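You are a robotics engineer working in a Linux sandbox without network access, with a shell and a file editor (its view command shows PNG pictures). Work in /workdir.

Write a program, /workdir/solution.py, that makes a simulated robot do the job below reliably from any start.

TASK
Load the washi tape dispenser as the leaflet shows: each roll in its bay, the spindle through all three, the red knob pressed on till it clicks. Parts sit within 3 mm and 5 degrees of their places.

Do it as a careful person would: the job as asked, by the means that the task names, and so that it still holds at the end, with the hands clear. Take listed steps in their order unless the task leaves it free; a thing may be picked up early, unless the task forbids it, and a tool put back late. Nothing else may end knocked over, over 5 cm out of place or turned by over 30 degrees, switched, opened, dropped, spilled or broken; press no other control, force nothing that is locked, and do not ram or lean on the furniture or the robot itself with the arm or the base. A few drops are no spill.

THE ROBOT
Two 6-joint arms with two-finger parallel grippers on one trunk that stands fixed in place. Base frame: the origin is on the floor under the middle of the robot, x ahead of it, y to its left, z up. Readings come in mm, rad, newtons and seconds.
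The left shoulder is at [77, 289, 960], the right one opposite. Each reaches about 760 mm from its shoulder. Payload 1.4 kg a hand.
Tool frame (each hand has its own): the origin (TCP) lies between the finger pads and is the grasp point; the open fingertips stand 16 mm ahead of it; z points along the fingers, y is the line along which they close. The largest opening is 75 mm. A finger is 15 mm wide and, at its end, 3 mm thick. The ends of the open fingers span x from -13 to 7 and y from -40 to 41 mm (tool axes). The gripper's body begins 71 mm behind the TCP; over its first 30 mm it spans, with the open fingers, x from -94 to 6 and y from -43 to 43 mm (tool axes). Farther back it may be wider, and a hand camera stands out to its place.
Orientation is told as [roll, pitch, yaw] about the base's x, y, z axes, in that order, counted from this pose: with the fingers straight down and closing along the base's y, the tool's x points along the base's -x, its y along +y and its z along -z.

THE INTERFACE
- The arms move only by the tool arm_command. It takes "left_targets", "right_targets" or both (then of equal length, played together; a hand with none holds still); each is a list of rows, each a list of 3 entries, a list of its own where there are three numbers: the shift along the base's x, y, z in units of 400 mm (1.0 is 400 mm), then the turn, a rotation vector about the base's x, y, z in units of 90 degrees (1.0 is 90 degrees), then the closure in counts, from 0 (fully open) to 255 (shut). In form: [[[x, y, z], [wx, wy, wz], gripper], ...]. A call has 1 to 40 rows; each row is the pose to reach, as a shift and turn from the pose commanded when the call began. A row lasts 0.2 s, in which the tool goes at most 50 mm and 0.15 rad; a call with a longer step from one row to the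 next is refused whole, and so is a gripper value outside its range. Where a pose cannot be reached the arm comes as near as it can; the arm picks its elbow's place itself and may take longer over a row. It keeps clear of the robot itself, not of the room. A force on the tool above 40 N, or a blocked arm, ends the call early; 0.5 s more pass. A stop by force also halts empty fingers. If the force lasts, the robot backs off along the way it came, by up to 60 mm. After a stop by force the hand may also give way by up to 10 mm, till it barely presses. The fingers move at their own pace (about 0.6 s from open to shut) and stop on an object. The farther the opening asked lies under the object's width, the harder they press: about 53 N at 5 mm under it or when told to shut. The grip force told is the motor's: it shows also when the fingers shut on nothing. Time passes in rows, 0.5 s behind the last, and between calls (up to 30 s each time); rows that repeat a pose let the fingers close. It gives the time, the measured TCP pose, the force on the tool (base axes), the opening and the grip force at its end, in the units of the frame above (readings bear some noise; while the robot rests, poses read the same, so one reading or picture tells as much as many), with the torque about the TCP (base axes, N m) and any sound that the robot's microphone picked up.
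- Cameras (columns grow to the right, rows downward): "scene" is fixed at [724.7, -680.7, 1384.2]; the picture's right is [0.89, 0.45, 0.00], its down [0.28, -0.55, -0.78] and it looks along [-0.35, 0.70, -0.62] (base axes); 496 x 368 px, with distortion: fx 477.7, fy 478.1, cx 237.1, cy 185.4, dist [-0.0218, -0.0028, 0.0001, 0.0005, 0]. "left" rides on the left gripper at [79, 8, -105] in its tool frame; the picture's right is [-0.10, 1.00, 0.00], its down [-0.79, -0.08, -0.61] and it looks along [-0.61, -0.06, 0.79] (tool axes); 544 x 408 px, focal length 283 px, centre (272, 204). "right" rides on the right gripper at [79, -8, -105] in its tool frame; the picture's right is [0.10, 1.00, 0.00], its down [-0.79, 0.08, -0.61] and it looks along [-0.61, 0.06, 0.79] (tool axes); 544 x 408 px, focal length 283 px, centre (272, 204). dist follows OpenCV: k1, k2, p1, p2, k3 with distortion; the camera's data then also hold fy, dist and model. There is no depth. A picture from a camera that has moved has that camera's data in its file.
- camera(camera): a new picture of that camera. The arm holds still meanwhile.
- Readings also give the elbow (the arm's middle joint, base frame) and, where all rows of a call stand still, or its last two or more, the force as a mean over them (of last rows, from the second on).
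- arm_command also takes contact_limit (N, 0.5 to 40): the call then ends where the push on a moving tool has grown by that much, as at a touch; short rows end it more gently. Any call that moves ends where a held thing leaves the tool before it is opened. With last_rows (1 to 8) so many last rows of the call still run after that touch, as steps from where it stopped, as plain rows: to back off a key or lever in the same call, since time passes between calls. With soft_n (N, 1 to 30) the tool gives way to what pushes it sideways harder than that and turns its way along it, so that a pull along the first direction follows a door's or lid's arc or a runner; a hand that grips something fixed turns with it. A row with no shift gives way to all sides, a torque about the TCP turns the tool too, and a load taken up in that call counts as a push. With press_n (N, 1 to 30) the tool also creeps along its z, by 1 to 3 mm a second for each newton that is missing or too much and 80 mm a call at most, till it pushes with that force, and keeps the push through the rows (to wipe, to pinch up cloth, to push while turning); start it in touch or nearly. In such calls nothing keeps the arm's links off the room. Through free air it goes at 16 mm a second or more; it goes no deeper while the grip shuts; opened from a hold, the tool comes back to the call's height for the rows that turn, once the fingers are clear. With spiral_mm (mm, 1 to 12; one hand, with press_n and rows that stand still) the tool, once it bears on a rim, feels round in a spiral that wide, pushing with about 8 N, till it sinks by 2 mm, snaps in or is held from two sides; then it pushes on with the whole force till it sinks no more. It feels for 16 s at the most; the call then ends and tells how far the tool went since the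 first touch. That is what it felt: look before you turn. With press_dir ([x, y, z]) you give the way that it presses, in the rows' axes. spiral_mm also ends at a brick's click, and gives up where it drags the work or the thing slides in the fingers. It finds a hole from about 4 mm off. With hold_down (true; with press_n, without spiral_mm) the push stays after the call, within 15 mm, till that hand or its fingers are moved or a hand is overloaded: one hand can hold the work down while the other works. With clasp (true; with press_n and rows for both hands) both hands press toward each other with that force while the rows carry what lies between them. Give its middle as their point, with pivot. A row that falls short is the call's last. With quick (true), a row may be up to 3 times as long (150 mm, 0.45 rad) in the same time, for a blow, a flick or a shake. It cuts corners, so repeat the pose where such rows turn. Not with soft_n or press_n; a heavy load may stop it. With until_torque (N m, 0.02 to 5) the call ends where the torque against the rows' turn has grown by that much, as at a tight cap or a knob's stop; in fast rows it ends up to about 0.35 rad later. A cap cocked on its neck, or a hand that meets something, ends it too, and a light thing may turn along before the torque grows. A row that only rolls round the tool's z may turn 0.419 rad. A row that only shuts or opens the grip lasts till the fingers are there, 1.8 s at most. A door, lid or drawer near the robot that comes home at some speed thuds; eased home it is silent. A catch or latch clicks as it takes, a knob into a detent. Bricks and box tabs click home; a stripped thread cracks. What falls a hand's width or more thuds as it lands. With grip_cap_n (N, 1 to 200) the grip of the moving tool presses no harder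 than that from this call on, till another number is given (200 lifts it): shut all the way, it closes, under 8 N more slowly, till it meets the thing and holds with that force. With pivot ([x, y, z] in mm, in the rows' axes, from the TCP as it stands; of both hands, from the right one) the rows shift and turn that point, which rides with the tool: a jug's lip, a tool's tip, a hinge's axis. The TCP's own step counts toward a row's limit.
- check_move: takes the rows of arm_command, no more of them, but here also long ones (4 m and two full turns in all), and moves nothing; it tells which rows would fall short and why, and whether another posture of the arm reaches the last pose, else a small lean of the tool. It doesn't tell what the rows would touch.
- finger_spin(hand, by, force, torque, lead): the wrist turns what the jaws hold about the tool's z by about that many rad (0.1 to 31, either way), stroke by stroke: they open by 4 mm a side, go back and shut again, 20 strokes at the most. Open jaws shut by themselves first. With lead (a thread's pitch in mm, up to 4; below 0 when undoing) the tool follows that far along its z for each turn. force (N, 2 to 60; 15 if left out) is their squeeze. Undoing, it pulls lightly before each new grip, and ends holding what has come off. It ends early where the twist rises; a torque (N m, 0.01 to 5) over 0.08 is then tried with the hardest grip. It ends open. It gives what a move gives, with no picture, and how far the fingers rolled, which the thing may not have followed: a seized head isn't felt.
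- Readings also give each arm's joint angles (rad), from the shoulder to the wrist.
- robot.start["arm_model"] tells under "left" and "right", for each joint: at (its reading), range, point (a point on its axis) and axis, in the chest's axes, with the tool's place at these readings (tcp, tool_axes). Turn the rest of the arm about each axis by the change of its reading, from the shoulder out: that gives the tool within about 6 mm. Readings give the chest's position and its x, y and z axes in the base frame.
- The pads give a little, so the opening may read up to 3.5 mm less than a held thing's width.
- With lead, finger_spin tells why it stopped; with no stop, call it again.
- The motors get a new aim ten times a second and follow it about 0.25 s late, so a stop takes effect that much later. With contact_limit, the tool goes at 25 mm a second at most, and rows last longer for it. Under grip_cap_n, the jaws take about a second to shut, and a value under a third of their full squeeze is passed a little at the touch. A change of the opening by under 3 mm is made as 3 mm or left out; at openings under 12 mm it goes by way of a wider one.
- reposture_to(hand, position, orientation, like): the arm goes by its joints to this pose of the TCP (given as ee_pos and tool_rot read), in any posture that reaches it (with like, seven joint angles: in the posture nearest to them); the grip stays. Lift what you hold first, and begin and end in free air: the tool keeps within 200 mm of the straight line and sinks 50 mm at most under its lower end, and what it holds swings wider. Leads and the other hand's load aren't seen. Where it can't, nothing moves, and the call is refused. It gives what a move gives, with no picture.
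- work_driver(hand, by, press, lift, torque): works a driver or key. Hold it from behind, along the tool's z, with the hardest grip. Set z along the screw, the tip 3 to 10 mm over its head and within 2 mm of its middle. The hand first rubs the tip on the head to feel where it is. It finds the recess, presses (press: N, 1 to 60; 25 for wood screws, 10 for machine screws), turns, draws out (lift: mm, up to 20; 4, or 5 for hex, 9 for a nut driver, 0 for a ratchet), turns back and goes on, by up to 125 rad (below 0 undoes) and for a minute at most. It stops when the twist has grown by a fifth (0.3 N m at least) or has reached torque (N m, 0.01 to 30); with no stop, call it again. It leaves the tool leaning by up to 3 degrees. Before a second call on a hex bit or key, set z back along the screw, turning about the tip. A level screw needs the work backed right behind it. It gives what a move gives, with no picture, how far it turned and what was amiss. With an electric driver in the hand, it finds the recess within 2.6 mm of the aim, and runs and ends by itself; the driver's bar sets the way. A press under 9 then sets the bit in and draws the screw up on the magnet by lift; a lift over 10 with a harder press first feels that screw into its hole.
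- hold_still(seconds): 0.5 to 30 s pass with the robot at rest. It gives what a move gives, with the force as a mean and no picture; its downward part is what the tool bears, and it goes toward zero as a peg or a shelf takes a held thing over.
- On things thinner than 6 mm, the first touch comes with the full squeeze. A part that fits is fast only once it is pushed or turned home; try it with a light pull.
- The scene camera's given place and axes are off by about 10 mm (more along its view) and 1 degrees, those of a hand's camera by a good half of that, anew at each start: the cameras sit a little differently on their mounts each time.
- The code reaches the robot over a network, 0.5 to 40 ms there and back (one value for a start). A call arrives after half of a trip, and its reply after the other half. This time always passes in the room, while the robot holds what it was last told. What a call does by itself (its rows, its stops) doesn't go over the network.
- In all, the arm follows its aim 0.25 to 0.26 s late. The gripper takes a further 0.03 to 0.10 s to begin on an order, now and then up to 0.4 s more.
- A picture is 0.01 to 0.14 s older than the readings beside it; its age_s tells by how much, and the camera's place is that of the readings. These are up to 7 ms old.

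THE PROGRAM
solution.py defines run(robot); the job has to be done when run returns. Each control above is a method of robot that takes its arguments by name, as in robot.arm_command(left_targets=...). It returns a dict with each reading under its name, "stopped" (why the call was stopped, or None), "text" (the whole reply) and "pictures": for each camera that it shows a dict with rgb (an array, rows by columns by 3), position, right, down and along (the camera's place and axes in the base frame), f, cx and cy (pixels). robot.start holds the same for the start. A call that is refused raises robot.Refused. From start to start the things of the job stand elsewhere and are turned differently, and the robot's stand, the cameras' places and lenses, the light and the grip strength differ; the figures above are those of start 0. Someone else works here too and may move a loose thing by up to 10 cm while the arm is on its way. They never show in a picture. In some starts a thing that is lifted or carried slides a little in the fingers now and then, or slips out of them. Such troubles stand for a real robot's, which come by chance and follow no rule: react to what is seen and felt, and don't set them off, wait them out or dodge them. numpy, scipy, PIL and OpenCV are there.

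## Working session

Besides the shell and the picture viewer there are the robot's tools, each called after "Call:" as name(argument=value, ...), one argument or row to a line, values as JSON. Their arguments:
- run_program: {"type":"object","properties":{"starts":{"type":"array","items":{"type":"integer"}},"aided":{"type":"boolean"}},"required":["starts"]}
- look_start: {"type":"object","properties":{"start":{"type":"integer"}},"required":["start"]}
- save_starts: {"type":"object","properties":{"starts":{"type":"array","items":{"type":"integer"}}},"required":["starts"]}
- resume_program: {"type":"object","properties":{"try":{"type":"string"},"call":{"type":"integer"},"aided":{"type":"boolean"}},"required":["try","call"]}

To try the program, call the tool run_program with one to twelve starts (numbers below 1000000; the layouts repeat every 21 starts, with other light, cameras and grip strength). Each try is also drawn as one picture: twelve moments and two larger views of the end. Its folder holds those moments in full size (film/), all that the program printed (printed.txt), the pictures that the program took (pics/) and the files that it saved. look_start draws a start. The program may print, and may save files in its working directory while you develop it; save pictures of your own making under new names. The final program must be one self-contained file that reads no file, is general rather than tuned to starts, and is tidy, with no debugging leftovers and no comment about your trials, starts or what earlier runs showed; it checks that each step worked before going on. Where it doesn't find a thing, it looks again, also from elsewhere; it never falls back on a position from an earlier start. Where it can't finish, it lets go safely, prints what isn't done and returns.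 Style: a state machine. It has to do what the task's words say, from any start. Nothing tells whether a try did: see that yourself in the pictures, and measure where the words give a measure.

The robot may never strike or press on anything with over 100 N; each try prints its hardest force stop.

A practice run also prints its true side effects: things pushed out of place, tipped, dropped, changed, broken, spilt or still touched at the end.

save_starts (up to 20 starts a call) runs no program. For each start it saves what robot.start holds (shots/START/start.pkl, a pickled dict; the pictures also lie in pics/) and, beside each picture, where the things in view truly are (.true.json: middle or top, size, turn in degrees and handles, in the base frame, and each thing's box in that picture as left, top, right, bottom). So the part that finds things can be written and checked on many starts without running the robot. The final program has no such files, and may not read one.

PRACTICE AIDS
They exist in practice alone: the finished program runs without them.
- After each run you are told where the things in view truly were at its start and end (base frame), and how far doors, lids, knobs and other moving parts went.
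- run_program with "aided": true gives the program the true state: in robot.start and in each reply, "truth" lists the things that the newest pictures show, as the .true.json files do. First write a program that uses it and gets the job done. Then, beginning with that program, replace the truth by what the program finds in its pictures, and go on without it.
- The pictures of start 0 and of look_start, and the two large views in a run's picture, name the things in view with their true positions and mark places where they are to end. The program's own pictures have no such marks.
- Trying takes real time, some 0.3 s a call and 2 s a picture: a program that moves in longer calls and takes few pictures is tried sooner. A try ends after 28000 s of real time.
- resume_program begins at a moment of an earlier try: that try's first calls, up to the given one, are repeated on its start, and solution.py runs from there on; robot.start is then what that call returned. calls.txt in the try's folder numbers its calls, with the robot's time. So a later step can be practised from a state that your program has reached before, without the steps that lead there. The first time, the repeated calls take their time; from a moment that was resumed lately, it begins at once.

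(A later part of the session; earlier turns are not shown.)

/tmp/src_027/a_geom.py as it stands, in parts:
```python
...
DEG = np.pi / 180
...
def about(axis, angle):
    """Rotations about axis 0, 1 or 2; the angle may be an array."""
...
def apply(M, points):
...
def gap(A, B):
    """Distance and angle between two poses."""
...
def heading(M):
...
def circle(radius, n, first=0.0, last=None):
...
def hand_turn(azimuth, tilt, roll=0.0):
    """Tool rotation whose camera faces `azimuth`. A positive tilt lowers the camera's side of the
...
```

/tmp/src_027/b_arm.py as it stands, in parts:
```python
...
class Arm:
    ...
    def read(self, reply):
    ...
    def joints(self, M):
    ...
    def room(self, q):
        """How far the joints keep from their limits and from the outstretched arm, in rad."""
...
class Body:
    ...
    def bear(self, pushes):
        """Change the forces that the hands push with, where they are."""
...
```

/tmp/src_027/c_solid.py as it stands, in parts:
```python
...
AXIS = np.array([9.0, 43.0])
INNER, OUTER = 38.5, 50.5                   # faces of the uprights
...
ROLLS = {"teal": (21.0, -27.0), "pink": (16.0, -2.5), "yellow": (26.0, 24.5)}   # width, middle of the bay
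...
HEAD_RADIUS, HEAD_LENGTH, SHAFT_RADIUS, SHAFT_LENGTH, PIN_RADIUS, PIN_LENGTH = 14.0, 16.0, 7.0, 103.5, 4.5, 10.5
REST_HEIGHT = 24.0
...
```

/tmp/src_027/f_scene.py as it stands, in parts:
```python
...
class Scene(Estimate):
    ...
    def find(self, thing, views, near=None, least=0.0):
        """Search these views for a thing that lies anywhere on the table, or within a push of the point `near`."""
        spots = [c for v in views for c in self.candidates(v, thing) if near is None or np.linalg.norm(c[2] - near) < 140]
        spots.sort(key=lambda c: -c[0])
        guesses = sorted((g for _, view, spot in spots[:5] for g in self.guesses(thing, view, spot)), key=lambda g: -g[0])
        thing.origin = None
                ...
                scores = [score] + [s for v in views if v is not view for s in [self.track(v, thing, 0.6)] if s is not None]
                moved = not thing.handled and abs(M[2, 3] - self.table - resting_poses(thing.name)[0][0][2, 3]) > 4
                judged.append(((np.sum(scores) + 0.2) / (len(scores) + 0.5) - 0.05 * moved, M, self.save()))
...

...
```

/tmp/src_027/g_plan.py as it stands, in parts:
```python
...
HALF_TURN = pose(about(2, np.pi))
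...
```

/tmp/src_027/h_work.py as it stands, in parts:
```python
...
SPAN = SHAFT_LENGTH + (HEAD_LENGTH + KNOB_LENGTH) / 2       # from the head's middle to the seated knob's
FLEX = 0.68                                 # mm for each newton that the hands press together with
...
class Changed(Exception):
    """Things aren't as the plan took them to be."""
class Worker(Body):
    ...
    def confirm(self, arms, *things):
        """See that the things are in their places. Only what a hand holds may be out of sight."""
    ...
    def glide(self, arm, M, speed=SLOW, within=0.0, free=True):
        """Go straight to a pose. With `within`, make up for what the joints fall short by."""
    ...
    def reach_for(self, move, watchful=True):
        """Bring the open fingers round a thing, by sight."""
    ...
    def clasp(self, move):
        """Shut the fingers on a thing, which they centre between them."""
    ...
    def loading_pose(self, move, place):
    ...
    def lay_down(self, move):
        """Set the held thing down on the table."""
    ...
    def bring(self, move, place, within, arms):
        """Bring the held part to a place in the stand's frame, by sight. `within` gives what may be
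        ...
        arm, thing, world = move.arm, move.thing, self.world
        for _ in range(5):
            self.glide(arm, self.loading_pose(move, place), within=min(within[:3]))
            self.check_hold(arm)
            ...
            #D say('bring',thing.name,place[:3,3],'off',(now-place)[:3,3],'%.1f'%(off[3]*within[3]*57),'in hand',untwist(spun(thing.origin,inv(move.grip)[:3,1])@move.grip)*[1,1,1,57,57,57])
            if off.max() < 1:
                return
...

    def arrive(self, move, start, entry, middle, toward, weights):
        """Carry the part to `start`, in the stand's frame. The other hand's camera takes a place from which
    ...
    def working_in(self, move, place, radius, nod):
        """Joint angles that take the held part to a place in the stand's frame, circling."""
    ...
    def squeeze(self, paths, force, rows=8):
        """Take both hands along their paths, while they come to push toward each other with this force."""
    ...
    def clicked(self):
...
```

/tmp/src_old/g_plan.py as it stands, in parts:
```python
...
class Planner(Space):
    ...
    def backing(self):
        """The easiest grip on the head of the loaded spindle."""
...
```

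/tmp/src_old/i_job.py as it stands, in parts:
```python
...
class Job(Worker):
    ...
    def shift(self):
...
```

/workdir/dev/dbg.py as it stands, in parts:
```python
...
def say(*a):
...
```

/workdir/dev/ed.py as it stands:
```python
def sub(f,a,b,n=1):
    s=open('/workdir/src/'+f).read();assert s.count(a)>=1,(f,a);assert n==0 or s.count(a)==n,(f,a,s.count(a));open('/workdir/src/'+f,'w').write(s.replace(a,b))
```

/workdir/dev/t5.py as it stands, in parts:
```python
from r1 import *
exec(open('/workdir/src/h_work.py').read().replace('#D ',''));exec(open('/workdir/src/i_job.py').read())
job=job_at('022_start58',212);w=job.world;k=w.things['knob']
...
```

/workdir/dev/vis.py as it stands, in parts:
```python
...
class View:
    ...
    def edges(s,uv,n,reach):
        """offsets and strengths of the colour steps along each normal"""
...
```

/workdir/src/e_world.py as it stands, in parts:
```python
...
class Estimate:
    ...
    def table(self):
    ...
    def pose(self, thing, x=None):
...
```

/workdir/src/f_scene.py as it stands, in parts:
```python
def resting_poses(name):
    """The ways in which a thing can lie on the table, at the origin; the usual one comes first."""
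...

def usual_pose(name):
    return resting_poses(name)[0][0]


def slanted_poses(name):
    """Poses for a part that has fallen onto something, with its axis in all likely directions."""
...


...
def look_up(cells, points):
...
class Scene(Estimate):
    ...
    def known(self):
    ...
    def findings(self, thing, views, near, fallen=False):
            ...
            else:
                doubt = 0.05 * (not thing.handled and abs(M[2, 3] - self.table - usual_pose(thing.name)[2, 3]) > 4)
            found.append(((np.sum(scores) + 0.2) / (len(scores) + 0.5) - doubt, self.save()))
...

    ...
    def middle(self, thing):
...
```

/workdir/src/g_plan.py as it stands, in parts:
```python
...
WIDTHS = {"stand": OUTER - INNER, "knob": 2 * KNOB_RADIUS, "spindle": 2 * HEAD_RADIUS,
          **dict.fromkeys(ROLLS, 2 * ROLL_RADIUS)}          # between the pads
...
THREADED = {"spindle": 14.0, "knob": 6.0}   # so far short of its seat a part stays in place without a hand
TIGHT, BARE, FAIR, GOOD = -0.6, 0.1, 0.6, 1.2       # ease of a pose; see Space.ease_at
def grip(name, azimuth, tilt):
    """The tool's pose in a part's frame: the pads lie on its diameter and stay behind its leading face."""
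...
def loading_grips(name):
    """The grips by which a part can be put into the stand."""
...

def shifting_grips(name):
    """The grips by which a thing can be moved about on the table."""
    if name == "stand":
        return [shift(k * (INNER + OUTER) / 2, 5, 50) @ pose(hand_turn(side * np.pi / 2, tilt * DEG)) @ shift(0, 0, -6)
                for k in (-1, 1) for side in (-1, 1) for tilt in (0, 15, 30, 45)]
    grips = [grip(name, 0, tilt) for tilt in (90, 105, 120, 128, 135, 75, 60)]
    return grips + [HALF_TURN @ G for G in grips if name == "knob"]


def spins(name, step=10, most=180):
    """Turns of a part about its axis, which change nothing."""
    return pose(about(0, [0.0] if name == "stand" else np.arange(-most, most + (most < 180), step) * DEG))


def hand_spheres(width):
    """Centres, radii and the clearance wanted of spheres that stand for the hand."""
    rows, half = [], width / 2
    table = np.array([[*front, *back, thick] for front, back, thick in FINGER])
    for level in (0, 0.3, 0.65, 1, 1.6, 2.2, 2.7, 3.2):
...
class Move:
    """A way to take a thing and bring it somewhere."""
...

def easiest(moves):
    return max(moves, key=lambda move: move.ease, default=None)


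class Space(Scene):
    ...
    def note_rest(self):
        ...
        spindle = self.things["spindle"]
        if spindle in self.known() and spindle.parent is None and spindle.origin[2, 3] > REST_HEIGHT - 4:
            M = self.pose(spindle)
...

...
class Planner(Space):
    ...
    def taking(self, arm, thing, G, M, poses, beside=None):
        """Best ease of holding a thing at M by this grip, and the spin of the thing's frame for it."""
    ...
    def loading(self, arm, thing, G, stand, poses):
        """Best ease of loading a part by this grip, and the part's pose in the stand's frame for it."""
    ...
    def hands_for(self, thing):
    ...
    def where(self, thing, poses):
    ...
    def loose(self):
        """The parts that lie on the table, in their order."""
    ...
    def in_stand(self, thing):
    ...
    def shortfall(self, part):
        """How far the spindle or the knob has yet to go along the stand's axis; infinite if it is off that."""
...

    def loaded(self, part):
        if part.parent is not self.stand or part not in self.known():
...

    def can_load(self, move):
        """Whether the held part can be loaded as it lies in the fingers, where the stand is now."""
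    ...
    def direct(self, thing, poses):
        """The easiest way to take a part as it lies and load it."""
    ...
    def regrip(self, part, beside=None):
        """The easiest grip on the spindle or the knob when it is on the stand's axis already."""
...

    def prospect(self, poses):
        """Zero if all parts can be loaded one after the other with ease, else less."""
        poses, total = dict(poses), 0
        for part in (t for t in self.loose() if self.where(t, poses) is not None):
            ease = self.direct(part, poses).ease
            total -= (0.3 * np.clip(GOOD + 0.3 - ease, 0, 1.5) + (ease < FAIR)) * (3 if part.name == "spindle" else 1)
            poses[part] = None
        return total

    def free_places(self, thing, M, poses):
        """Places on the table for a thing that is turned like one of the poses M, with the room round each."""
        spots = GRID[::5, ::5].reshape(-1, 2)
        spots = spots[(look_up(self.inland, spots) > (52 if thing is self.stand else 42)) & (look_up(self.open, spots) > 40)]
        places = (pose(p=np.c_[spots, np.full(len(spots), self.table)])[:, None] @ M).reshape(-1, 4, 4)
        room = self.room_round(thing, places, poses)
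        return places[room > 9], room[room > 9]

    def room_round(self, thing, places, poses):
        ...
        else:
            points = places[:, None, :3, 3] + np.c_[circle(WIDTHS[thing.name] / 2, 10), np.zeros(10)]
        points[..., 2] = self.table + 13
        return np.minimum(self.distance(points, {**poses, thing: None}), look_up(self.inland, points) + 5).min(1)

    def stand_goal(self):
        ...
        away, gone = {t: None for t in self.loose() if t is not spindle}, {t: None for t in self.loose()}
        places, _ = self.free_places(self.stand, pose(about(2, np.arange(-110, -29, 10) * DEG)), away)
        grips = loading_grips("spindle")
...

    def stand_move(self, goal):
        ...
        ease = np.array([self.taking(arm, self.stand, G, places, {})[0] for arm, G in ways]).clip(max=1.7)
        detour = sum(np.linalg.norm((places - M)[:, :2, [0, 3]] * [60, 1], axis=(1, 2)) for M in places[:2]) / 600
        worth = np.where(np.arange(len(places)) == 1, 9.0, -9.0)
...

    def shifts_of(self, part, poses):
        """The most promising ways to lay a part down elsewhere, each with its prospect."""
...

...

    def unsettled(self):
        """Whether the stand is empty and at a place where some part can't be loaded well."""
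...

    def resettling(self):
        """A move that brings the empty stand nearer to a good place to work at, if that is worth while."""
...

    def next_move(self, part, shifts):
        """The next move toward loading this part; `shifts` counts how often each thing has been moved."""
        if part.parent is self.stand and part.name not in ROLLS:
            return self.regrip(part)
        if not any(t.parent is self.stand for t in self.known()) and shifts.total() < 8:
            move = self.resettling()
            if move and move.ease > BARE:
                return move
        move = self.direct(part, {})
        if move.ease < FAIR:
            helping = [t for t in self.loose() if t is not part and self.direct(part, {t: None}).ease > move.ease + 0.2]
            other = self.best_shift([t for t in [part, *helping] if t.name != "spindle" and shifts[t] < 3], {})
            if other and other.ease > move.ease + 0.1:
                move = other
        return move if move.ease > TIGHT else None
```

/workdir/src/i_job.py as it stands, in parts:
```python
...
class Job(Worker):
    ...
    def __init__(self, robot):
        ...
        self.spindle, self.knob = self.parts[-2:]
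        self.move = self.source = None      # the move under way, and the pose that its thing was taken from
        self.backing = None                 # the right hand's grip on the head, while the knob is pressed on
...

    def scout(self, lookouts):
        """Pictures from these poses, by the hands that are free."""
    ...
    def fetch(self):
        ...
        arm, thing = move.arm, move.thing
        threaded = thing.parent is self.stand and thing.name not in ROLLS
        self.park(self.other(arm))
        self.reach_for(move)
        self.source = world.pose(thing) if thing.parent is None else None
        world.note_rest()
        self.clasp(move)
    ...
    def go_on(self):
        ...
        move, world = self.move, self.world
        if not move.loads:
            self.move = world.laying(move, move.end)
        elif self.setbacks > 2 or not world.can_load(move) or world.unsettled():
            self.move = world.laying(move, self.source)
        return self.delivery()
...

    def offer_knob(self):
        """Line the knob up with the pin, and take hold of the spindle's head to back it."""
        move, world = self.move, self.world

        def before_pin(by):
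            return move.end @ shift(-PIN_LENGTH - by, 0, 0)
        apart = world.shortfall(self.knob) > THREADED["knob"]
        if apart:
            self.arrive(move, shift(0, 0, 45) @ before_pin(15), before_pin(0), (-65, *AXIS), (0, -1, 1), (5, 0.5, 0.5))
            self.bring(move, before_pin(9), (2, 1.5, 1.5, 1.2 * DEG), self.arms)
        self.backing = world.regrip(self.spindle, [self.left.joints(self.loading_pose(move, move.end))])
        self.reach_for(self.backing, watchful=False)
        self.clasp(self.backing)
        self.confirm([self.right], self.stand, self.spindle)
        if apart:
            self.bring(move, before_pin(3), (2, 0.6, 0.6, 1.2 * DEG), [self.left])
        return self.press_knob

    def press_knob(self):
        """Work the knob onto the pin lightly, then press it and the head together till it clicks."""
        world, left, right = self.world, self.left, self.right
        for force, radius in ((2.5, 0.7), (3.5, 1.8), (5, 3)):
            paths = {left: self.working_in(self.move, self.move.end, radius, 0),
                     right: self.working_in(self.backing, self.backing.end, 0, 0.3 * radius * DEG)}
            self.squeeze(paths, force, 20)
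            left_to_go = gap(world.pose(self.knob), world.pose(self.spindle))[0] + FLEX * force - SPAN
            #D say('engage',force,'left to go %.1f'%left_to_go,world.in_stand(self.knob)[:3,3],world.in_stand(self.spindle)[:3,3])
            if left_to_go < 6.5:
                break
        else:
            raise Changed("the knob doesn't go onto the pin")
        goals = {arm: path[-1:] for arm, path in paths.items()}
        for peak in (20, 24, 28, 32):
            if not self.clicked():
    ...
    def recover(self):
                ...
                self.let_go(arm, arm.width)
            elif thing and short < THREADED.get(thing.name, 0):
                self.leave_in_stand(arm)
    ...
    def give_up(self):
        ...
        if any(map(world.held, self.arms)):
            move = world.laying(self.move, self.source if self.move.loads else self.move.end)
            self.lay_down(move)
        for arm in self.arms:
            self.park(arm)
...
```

```bash
cd /workdir/dev && cat > t.py <<'E'
from ed import sub
def cut(f,a,b,new):
    s=open('/workdir/src/'+f).read();i=s.index(a);j=s.index(b,i) if b else len(s);open('/workdir/src/'+f,'w').write(s[:i]+new+s[j:])
cut('f_scene.py','def usual_pose','def slanted_poses','')
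sub('f_scene.py','usual_pose(thing.name)[2, 3]','resting_poses(thing.name)[0][0][2, 3]')
cut('g_plan.py','def shifting_grips','def spins','''def shifting_grips(name):
    """The grips by which a thing can be moved about on the table."""
    if name == "stand":
        return [shift(k * (INNER + OUTER) / 2, 5, 50) @ pose(hand_turn(side * np.pi / 2, tilt * DEG)) @ shift(0, 0, -6)
                for k in (-1, 1) for side in (-1, 1) for tilt in (0, 15, 30, 45)]
    if name == "spindle":
        return [grip(name, 180, 0), grip(name, 0, 0), grip(name, 0, 30)]
    grips = [grip(name, 0, tilt) for tilt in (90, 105, 120, 128, 135, 75, 60, 45)]
    return grips + [HALF_TURN @ G for G in grips if name == "knob"]


def laying_poses(name):
    """The ways to lay a thing down, the best first. A knob that lies hole up is turned over by way of its side."""
    ways = resting_poses(name)
    return [np.array(ways[k]) for k in {"spindle": [1], "knob": [0, 2]}.get(name, [0])]


''')
sub('g_plan.py','''        if spindle in self.known() and spindle.parent is None and spindle.origin[2, 3] > REST_HEIGHT - 4:''',
'''        if spindle in self.known() and not spindle.handled and spindle.origin[2, 3] > REST_HEIGHT - 4:''')
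sub('g_plan.py','''    def loaded(self, part):''','''    def threaded(self, part):
        """Whether the spindle is in the stand's bore, or the knob on its pin, if only part of the way."""
        return part.name not in ROLLS and self.shortfall(part) < PIN_LENGTH + SHAFT_LENGTH * (part.name == "spindle")

    def loaded(self, part):''')
cut('g_plan.py','    def prospect(','    def free_places','''    def prospect(self, poses):
        """Zero if all parts can be loaded one after the other with ease, else less. A bad way into the
        stand counts most, since it doesn't help to lay the part elsewhere."""
        poses, stand, total = dict(poses), self.where(self.stand, poses), 0
        for part in (t for t in self.loose() if self.where(t, poses) is not None):
            ease = way_in = self.direct(part, poses).ease
            if ease < GOOD + 0.3 and part.name != "spindle":
                way_in = max(self.loading(arm, part, G, stand, dict.fromkeys(self.loose()))[0]
                             for arm in self.hands_for(part) for G in loading_grips(part.name))
            total -= sum(0.3 * np.clip(GOOD + 0.3 - e, 0, 1.5) + (e < FAIR) for e in (ease, way_in, way_in))
            poses[part] = None
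        return total

''')
sub('g_plan.py','''            points = places[:, None, :3, 3] + np.c_[circle(WIDTHS[thing.name] / 2, 10), np.zeros(10)]
''','''            points = apply(places, thing.solid.edges[::len(thing.solid.edges) // 40 + 1, :3])
''')
cut('g_plan.py','    def shifts_of(','    def unsettled','''    def carrying(self, part, places):
        """For each of these places, the easiest move that brings the part there."""
        moves = [Move(-9, None, part, None, None, place) for place in places]
        for arm in self.arms:
            for G in shifting_grips(part.name):
                ease, spin = self.taking(arm, part, G, self.pose(part), {})
                if ease > TIGHT:
                    for i, (then, turn) in enumerate(zip(*self.taking(arm, part, G, places, {}))):
                        moves[i] = easiest([moves[i], Move(min(ease, then, 1.7), arm, part, G, spin, places[i] @ turn)])
        return [move for move in moves if move.ease > TIGHT]

    def shifts_of(self, part, poses):
        """The most promising ways to lay a part down elsewhere, each with its prospect."""
        moves = []
        for ways in laying_poses(part.name):
            places = self.free_places(part, ways, {})
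            places = places[self.room_round(part, places, poses) > 9]
            if len(places) and not any(move.ease > BARE for move in moves):
                moves += self.carrying(part, np.random.default_rng(0).permutation(places)[:400])
        if not moves:
            return []
        ends = np.array([move.end for move in moves])
        again = np.max([self.taking(arm, part, G, ends, poses)[0]
                        for arm in self.hands_for(part) for G in loading_grips(part.name)[::2]], 0)
        worth = (np.array([move.ease for move in moves]) + again.clip(0, 1.7)
                 + look_up(self.inland, ends[:, :3, 3]).clip(max=70) / 100 - self.remove(ends, self.pose(part)) / 600)
        out = []
        for i in np.argsort(-worth):
            if len(out) < 12 and all(self.remove(ends[i], move.end) > 35 for _, move in out):
                risk = np.less(moves[i].ease, (BARE, FAIR)).sum()
                out.append((worth[i] / 3 - risk + self.prospect({**poses, part: ends[i]}), moves[i]))
        return out

    def best_shift(self, parts, poses):
        options = [option for part in parts for option in self.shifts_of(part, poses)]
        return max(options, key=lambda option: option[0], default=(0, None))[1]

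    def laying(self, move, source):
        """The move changed so that it lays the held thing down near its goal on the table, or else near its source."""
        arm, thing, wanted = move.arm, move.thing, move.end
        ways = np.concatenate(laying_poses(thing.name))
        if move.loads:
            wanted = pose(about(2, heading(self.pose(thing))), [*source, self.table]) @ ways[0]
        places = np.concatenate([[wanted], self.free_places(thing, ways, {})])
        ease, spin = self.taking(arm, thing, move.grip, places, {})
        ease[0] -= 9 * (self.room_round(thing, places[:1], {})[0] < 5)
        i = np.argmax(ease.clip(max=GOOD) - self.remove(places, wanted) / 300)
        return Move(ease[i], arm, thing, move.grip, move.spin, places[i] @ spin[i])

''')
s=open('/workdir/src/g_plan.py').read()
s=s.replace('self.remove(','farness(').replace('''        return places[room > 9], room[room > 9]''','''        return places[room > 9]''').replace('places, _ = self.free_places','places = self.free_places')
s=s.replace('''        room = self.room_round(thing, places, poses)
        return places[room > 9]''','''        return places[self.room_round(thing, places, poses) > 9]''').replace(', with the room round each."""','."""')
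s=s.replace('''sum(np.linalg.norm((places - M)[:, :2, [0, 3]] * [60, 1], axis=(1, 2)) for M in places[:2]) / 600''','''sum(farness(places, M) for M in places[:2]) / 600''')
s=s.replace('''def easiest(moves):''','''def farness(places, M):
    """How far places on the table are from one, in mm; a turn counts too."""
    return np.linalg.norm((places - M)[..., :2, [0, 3]] * [60, 1], axis=(-2, -1))


def easiest(moves):''')
open('/workdir/src/g_plan.py','w').write(s)
cut('g_plan.py','    def next_move(',None,'''    def next_move(self, part, shifts):
        """The next move toward loading this part; `shifts` counts how often each thing has been moved."""
        inside = [t for t in self.known() if t.parent is self.stand]
        if part in inside and self.threaded(part):
            return self.regrip(part)
        move = None
        if inside:
            move = self.best_shift([t for t in inside if not self.loaded(t) and not self.threaded(t)], {})
        elif shifts.total() < 8:
            move = self.resettling()
        if move and move.ease > BARE:
            return move
        move = self.direct(part, {})
        if move.ease < (BARE if part.name == "spindle" else FAIR):
            helping = [t for t in self.loose() if t.name != "spindle" and self.direct(part, {t: None}).ease > move.ease + 0.2]
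            other = self.best_shift([t for t in dict.fromkeys([part, *helping]) if shifts[t] < 4], {})
            if other and min(other.ease, self.direct(part, {other.thing: other.end}).ease) > move.ease + 0.1:
                move = other
            elif other and move.ease < TIGHT:
                move = other
        return move if move.ease > TIGHT else None
''')
sub('h_work.py','''        for _ in range(5):
            self.glide(arm, self.loading_pose''','''        for attempt in range(5):
            self.glide(arm, self.loading_pose''')
sub('h_work.py','''            if off.max() < 1:''','''            if off.max() < 1 + 0.2 * attempt:''')
sub('i_job.py','''        self.move = self.source = None      # the move under way, and the pose that its thing was taken from''','''        self.move = self.source = None      # the move under way, and the place that its thing was taken from''')
sub('i_job.py','''        threaded = thing.parent is self.stand and thing.name not in ROLLS
''','''        threaded = thing.parent is self.stand and world.threaded(thing)
''')
sub('i_job.py','''        self.source = world.pose(thing) if thing.parent is None else None
''','''        self.source = world.middle(thing)
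''')
sub('i_job.py','''        if not move.loads:
            self.move = world.laying(move, move.end)
        elif self.setbacks > 2 or not world.can_load(move) or world.unsettled():
''','''        if not move.loads or self.setbacks > 2 or not world.can_load(move) or world.unsettled():
''')
sub('i_job.py','''            move = world.laying(self.move, self.source if self.move.loads else self.move.end)
            self.lay_down(move)
''','''            self.lay_down(world.laying(self.move, self.source))
''')
cut('i_job.py','    def offer_knob(','        for peak in','''    def offer_knob(self):
        """Line the knob up with the pin, and take hold of the spindle's head to back it."""
        move, world = self.move, self.world
        apart = not world.threaded(self.knob)
        if apart:
            start = shift(0, 0, 45) @ self.before_pin(15)
            self.arrive(move, start, self.before_pin(0), (-65, *AXIS), (0, -1, 1), (5, 0.5, 0.5))
            self.bring(move, self.before_pin(9), (2, 1.5, 1.5, 1.2 * DEG), self.arms)
        self.backing = world.regrip(self.spindle, [self.left.joints(self.loading_pose(move, move.end))])
        self.reach_for(self.backing, watchful=False)
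        self.clasp(self.backing)
        return self.engage_knob if apart else self.press_knob

    def engage_knob(self):
        """Work the knob onto the pin lightly. Where it meets the pin's end instead, line it up anew."""
        world, left, right = self.world, self.left, self.right
        for force, radius in ((2.5, 0.7), (2, 1.2), (1.5, 2.2), (2.5, 3)):
            self.confirm([right], self.stand, self.spindle)
            self.bring(self.move, self.before_pin(3), (2, 0.6, 0.6, 1.2 * DEG), [left])
            self.squeeze({left: self.working_in(self.move, self.move.end, radius, 0),
                          right: self.working_in(self.backing, self.backing.end, 0, 0.3 * radius * DEG)}, force, 20)
            left_to_go = gap(world.pose(self.knob), world.pose(self.spindle))[0] + FLEX * force - SPAN
            #D say('engage',force,'left to go %.1f'%left_to_go,world.in_stand(self.knob)[:3,3],world.in_stand(self.spindle)[:3,3])
            if left_to_go < 4.5:
                return self.press_knob
            self.bear({arm: np.zeros(3) for arm in self.arms})
        raise Changed("the knob doesn't go onto the pin")

    def press_knob(self):
        """Press the knob and the spindle's head together till it clicks."""
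        world, left, right = self.world, self.left, self.right
        goals = {move.arm: [move.arm.joints(self.loading_pose(move, move.end))] for move in (self.move, self.backing)}
''')
sub('i_job.py','''    def scout(self, lookouts):''','''    def before_pin(self, by):
        return self.move.end @ shift(-PIN_LENGTH - by, 0, 0)

    def scout(self, lookouts):''')
sub('i_job.py','''            elif thing and short < THREADED.get(thing.name, 0):''','''            elif self.clicked() if thing is self.knob else short < THREADED["spindle"]:''')
E
python t.py; cd ..; ./build.sh dev/k.py; cd dev; export OMP_NUM_THREADS=1 OPENBLAS_NUM_THREADS=1; (python p4.py 'range(0,11)' > /tmp/a.txt 2>&1 &) ; python p4.py 'range(11,21)' > /tmp/b.txt 2>&1; sleep 25; cat /tmp/a.txt /tmp/b.txt | sed 's/ room [0-9.]*//g'
```

```text
2322 solution.py
Traceback (most recent call last):
  File "/workdir/dev/p4.py", line 12, in <module>
    m=E.next_move(part,sh)
  File "/workdir/src/g_plan.py", line 508, in next_move
    helping = [t for t in self.loose() if t.name != "spindle" and self.direct(part, {t: None}).ease > move.ease + 0.2]
                                                                  ~~~~~~~~~~~^^^^^^^^^^^^^^^^^
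  File "/workdir/src/g_plan.py", line 342, in direct
    ease, spin = self.taking(arm, thing, G, self.where(thing, poses), poses)
                 ~~~~~~~~~~~^^^^^^^^^^^^^^^^^^^^^^^^^^^^^^^^^^^^^^^^^^^^^^^^
  File "/workdir/src/g_plan.py", line 271, in taking
    tools = M[..., None, :, :] @ (turns @ G)
            ~^^^^^^^^^^^^^^^^^
TypeError: 'NoneType' object is not subscriptable
11: (579,-43,-34) [yellow l1.7 (380,-40,0)] [stand r1.7 (520,-20,-40)] tea:l2.2 pin:l1.5 yel:l1.5 spi:r1.6 kno:l2.2 back 1.8 21s
Traceback (most recent call last):
  File "/workdir/dev/p4.py", line 12, in <module>
    m=E.next_move(part,sh)
  File "/workdir/src/g_plan.py", line 508, in next_move
    helping = [t for t in self.loose() if t.name != "spindle" and self.direct(part, {t: None}).ease > move.ease + 0.2]
                                                                  ~~~~~~~~~~~^^^^^^^^^^^^^^^^^
  File "/workdir/src/g_plan.py", line 342, in direct
    ease, spin = self.taking(arm, thing, G, self.where(thing, poses), poses)
                 ~~~~~~~~~~~^^^^^^^^^^^^^^^^^^^^^^^^^^^^^^^^^^^^^^^^^^^^^^^^
  File "/workdir/src/g_plan.py", line 271, in taking
    tools = M[..., None, :, :] @ (turns @ G)
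            ~^^^^^^^^^^^^^^^^^
TypeError: 'NoneType' object is not subscriptable
```

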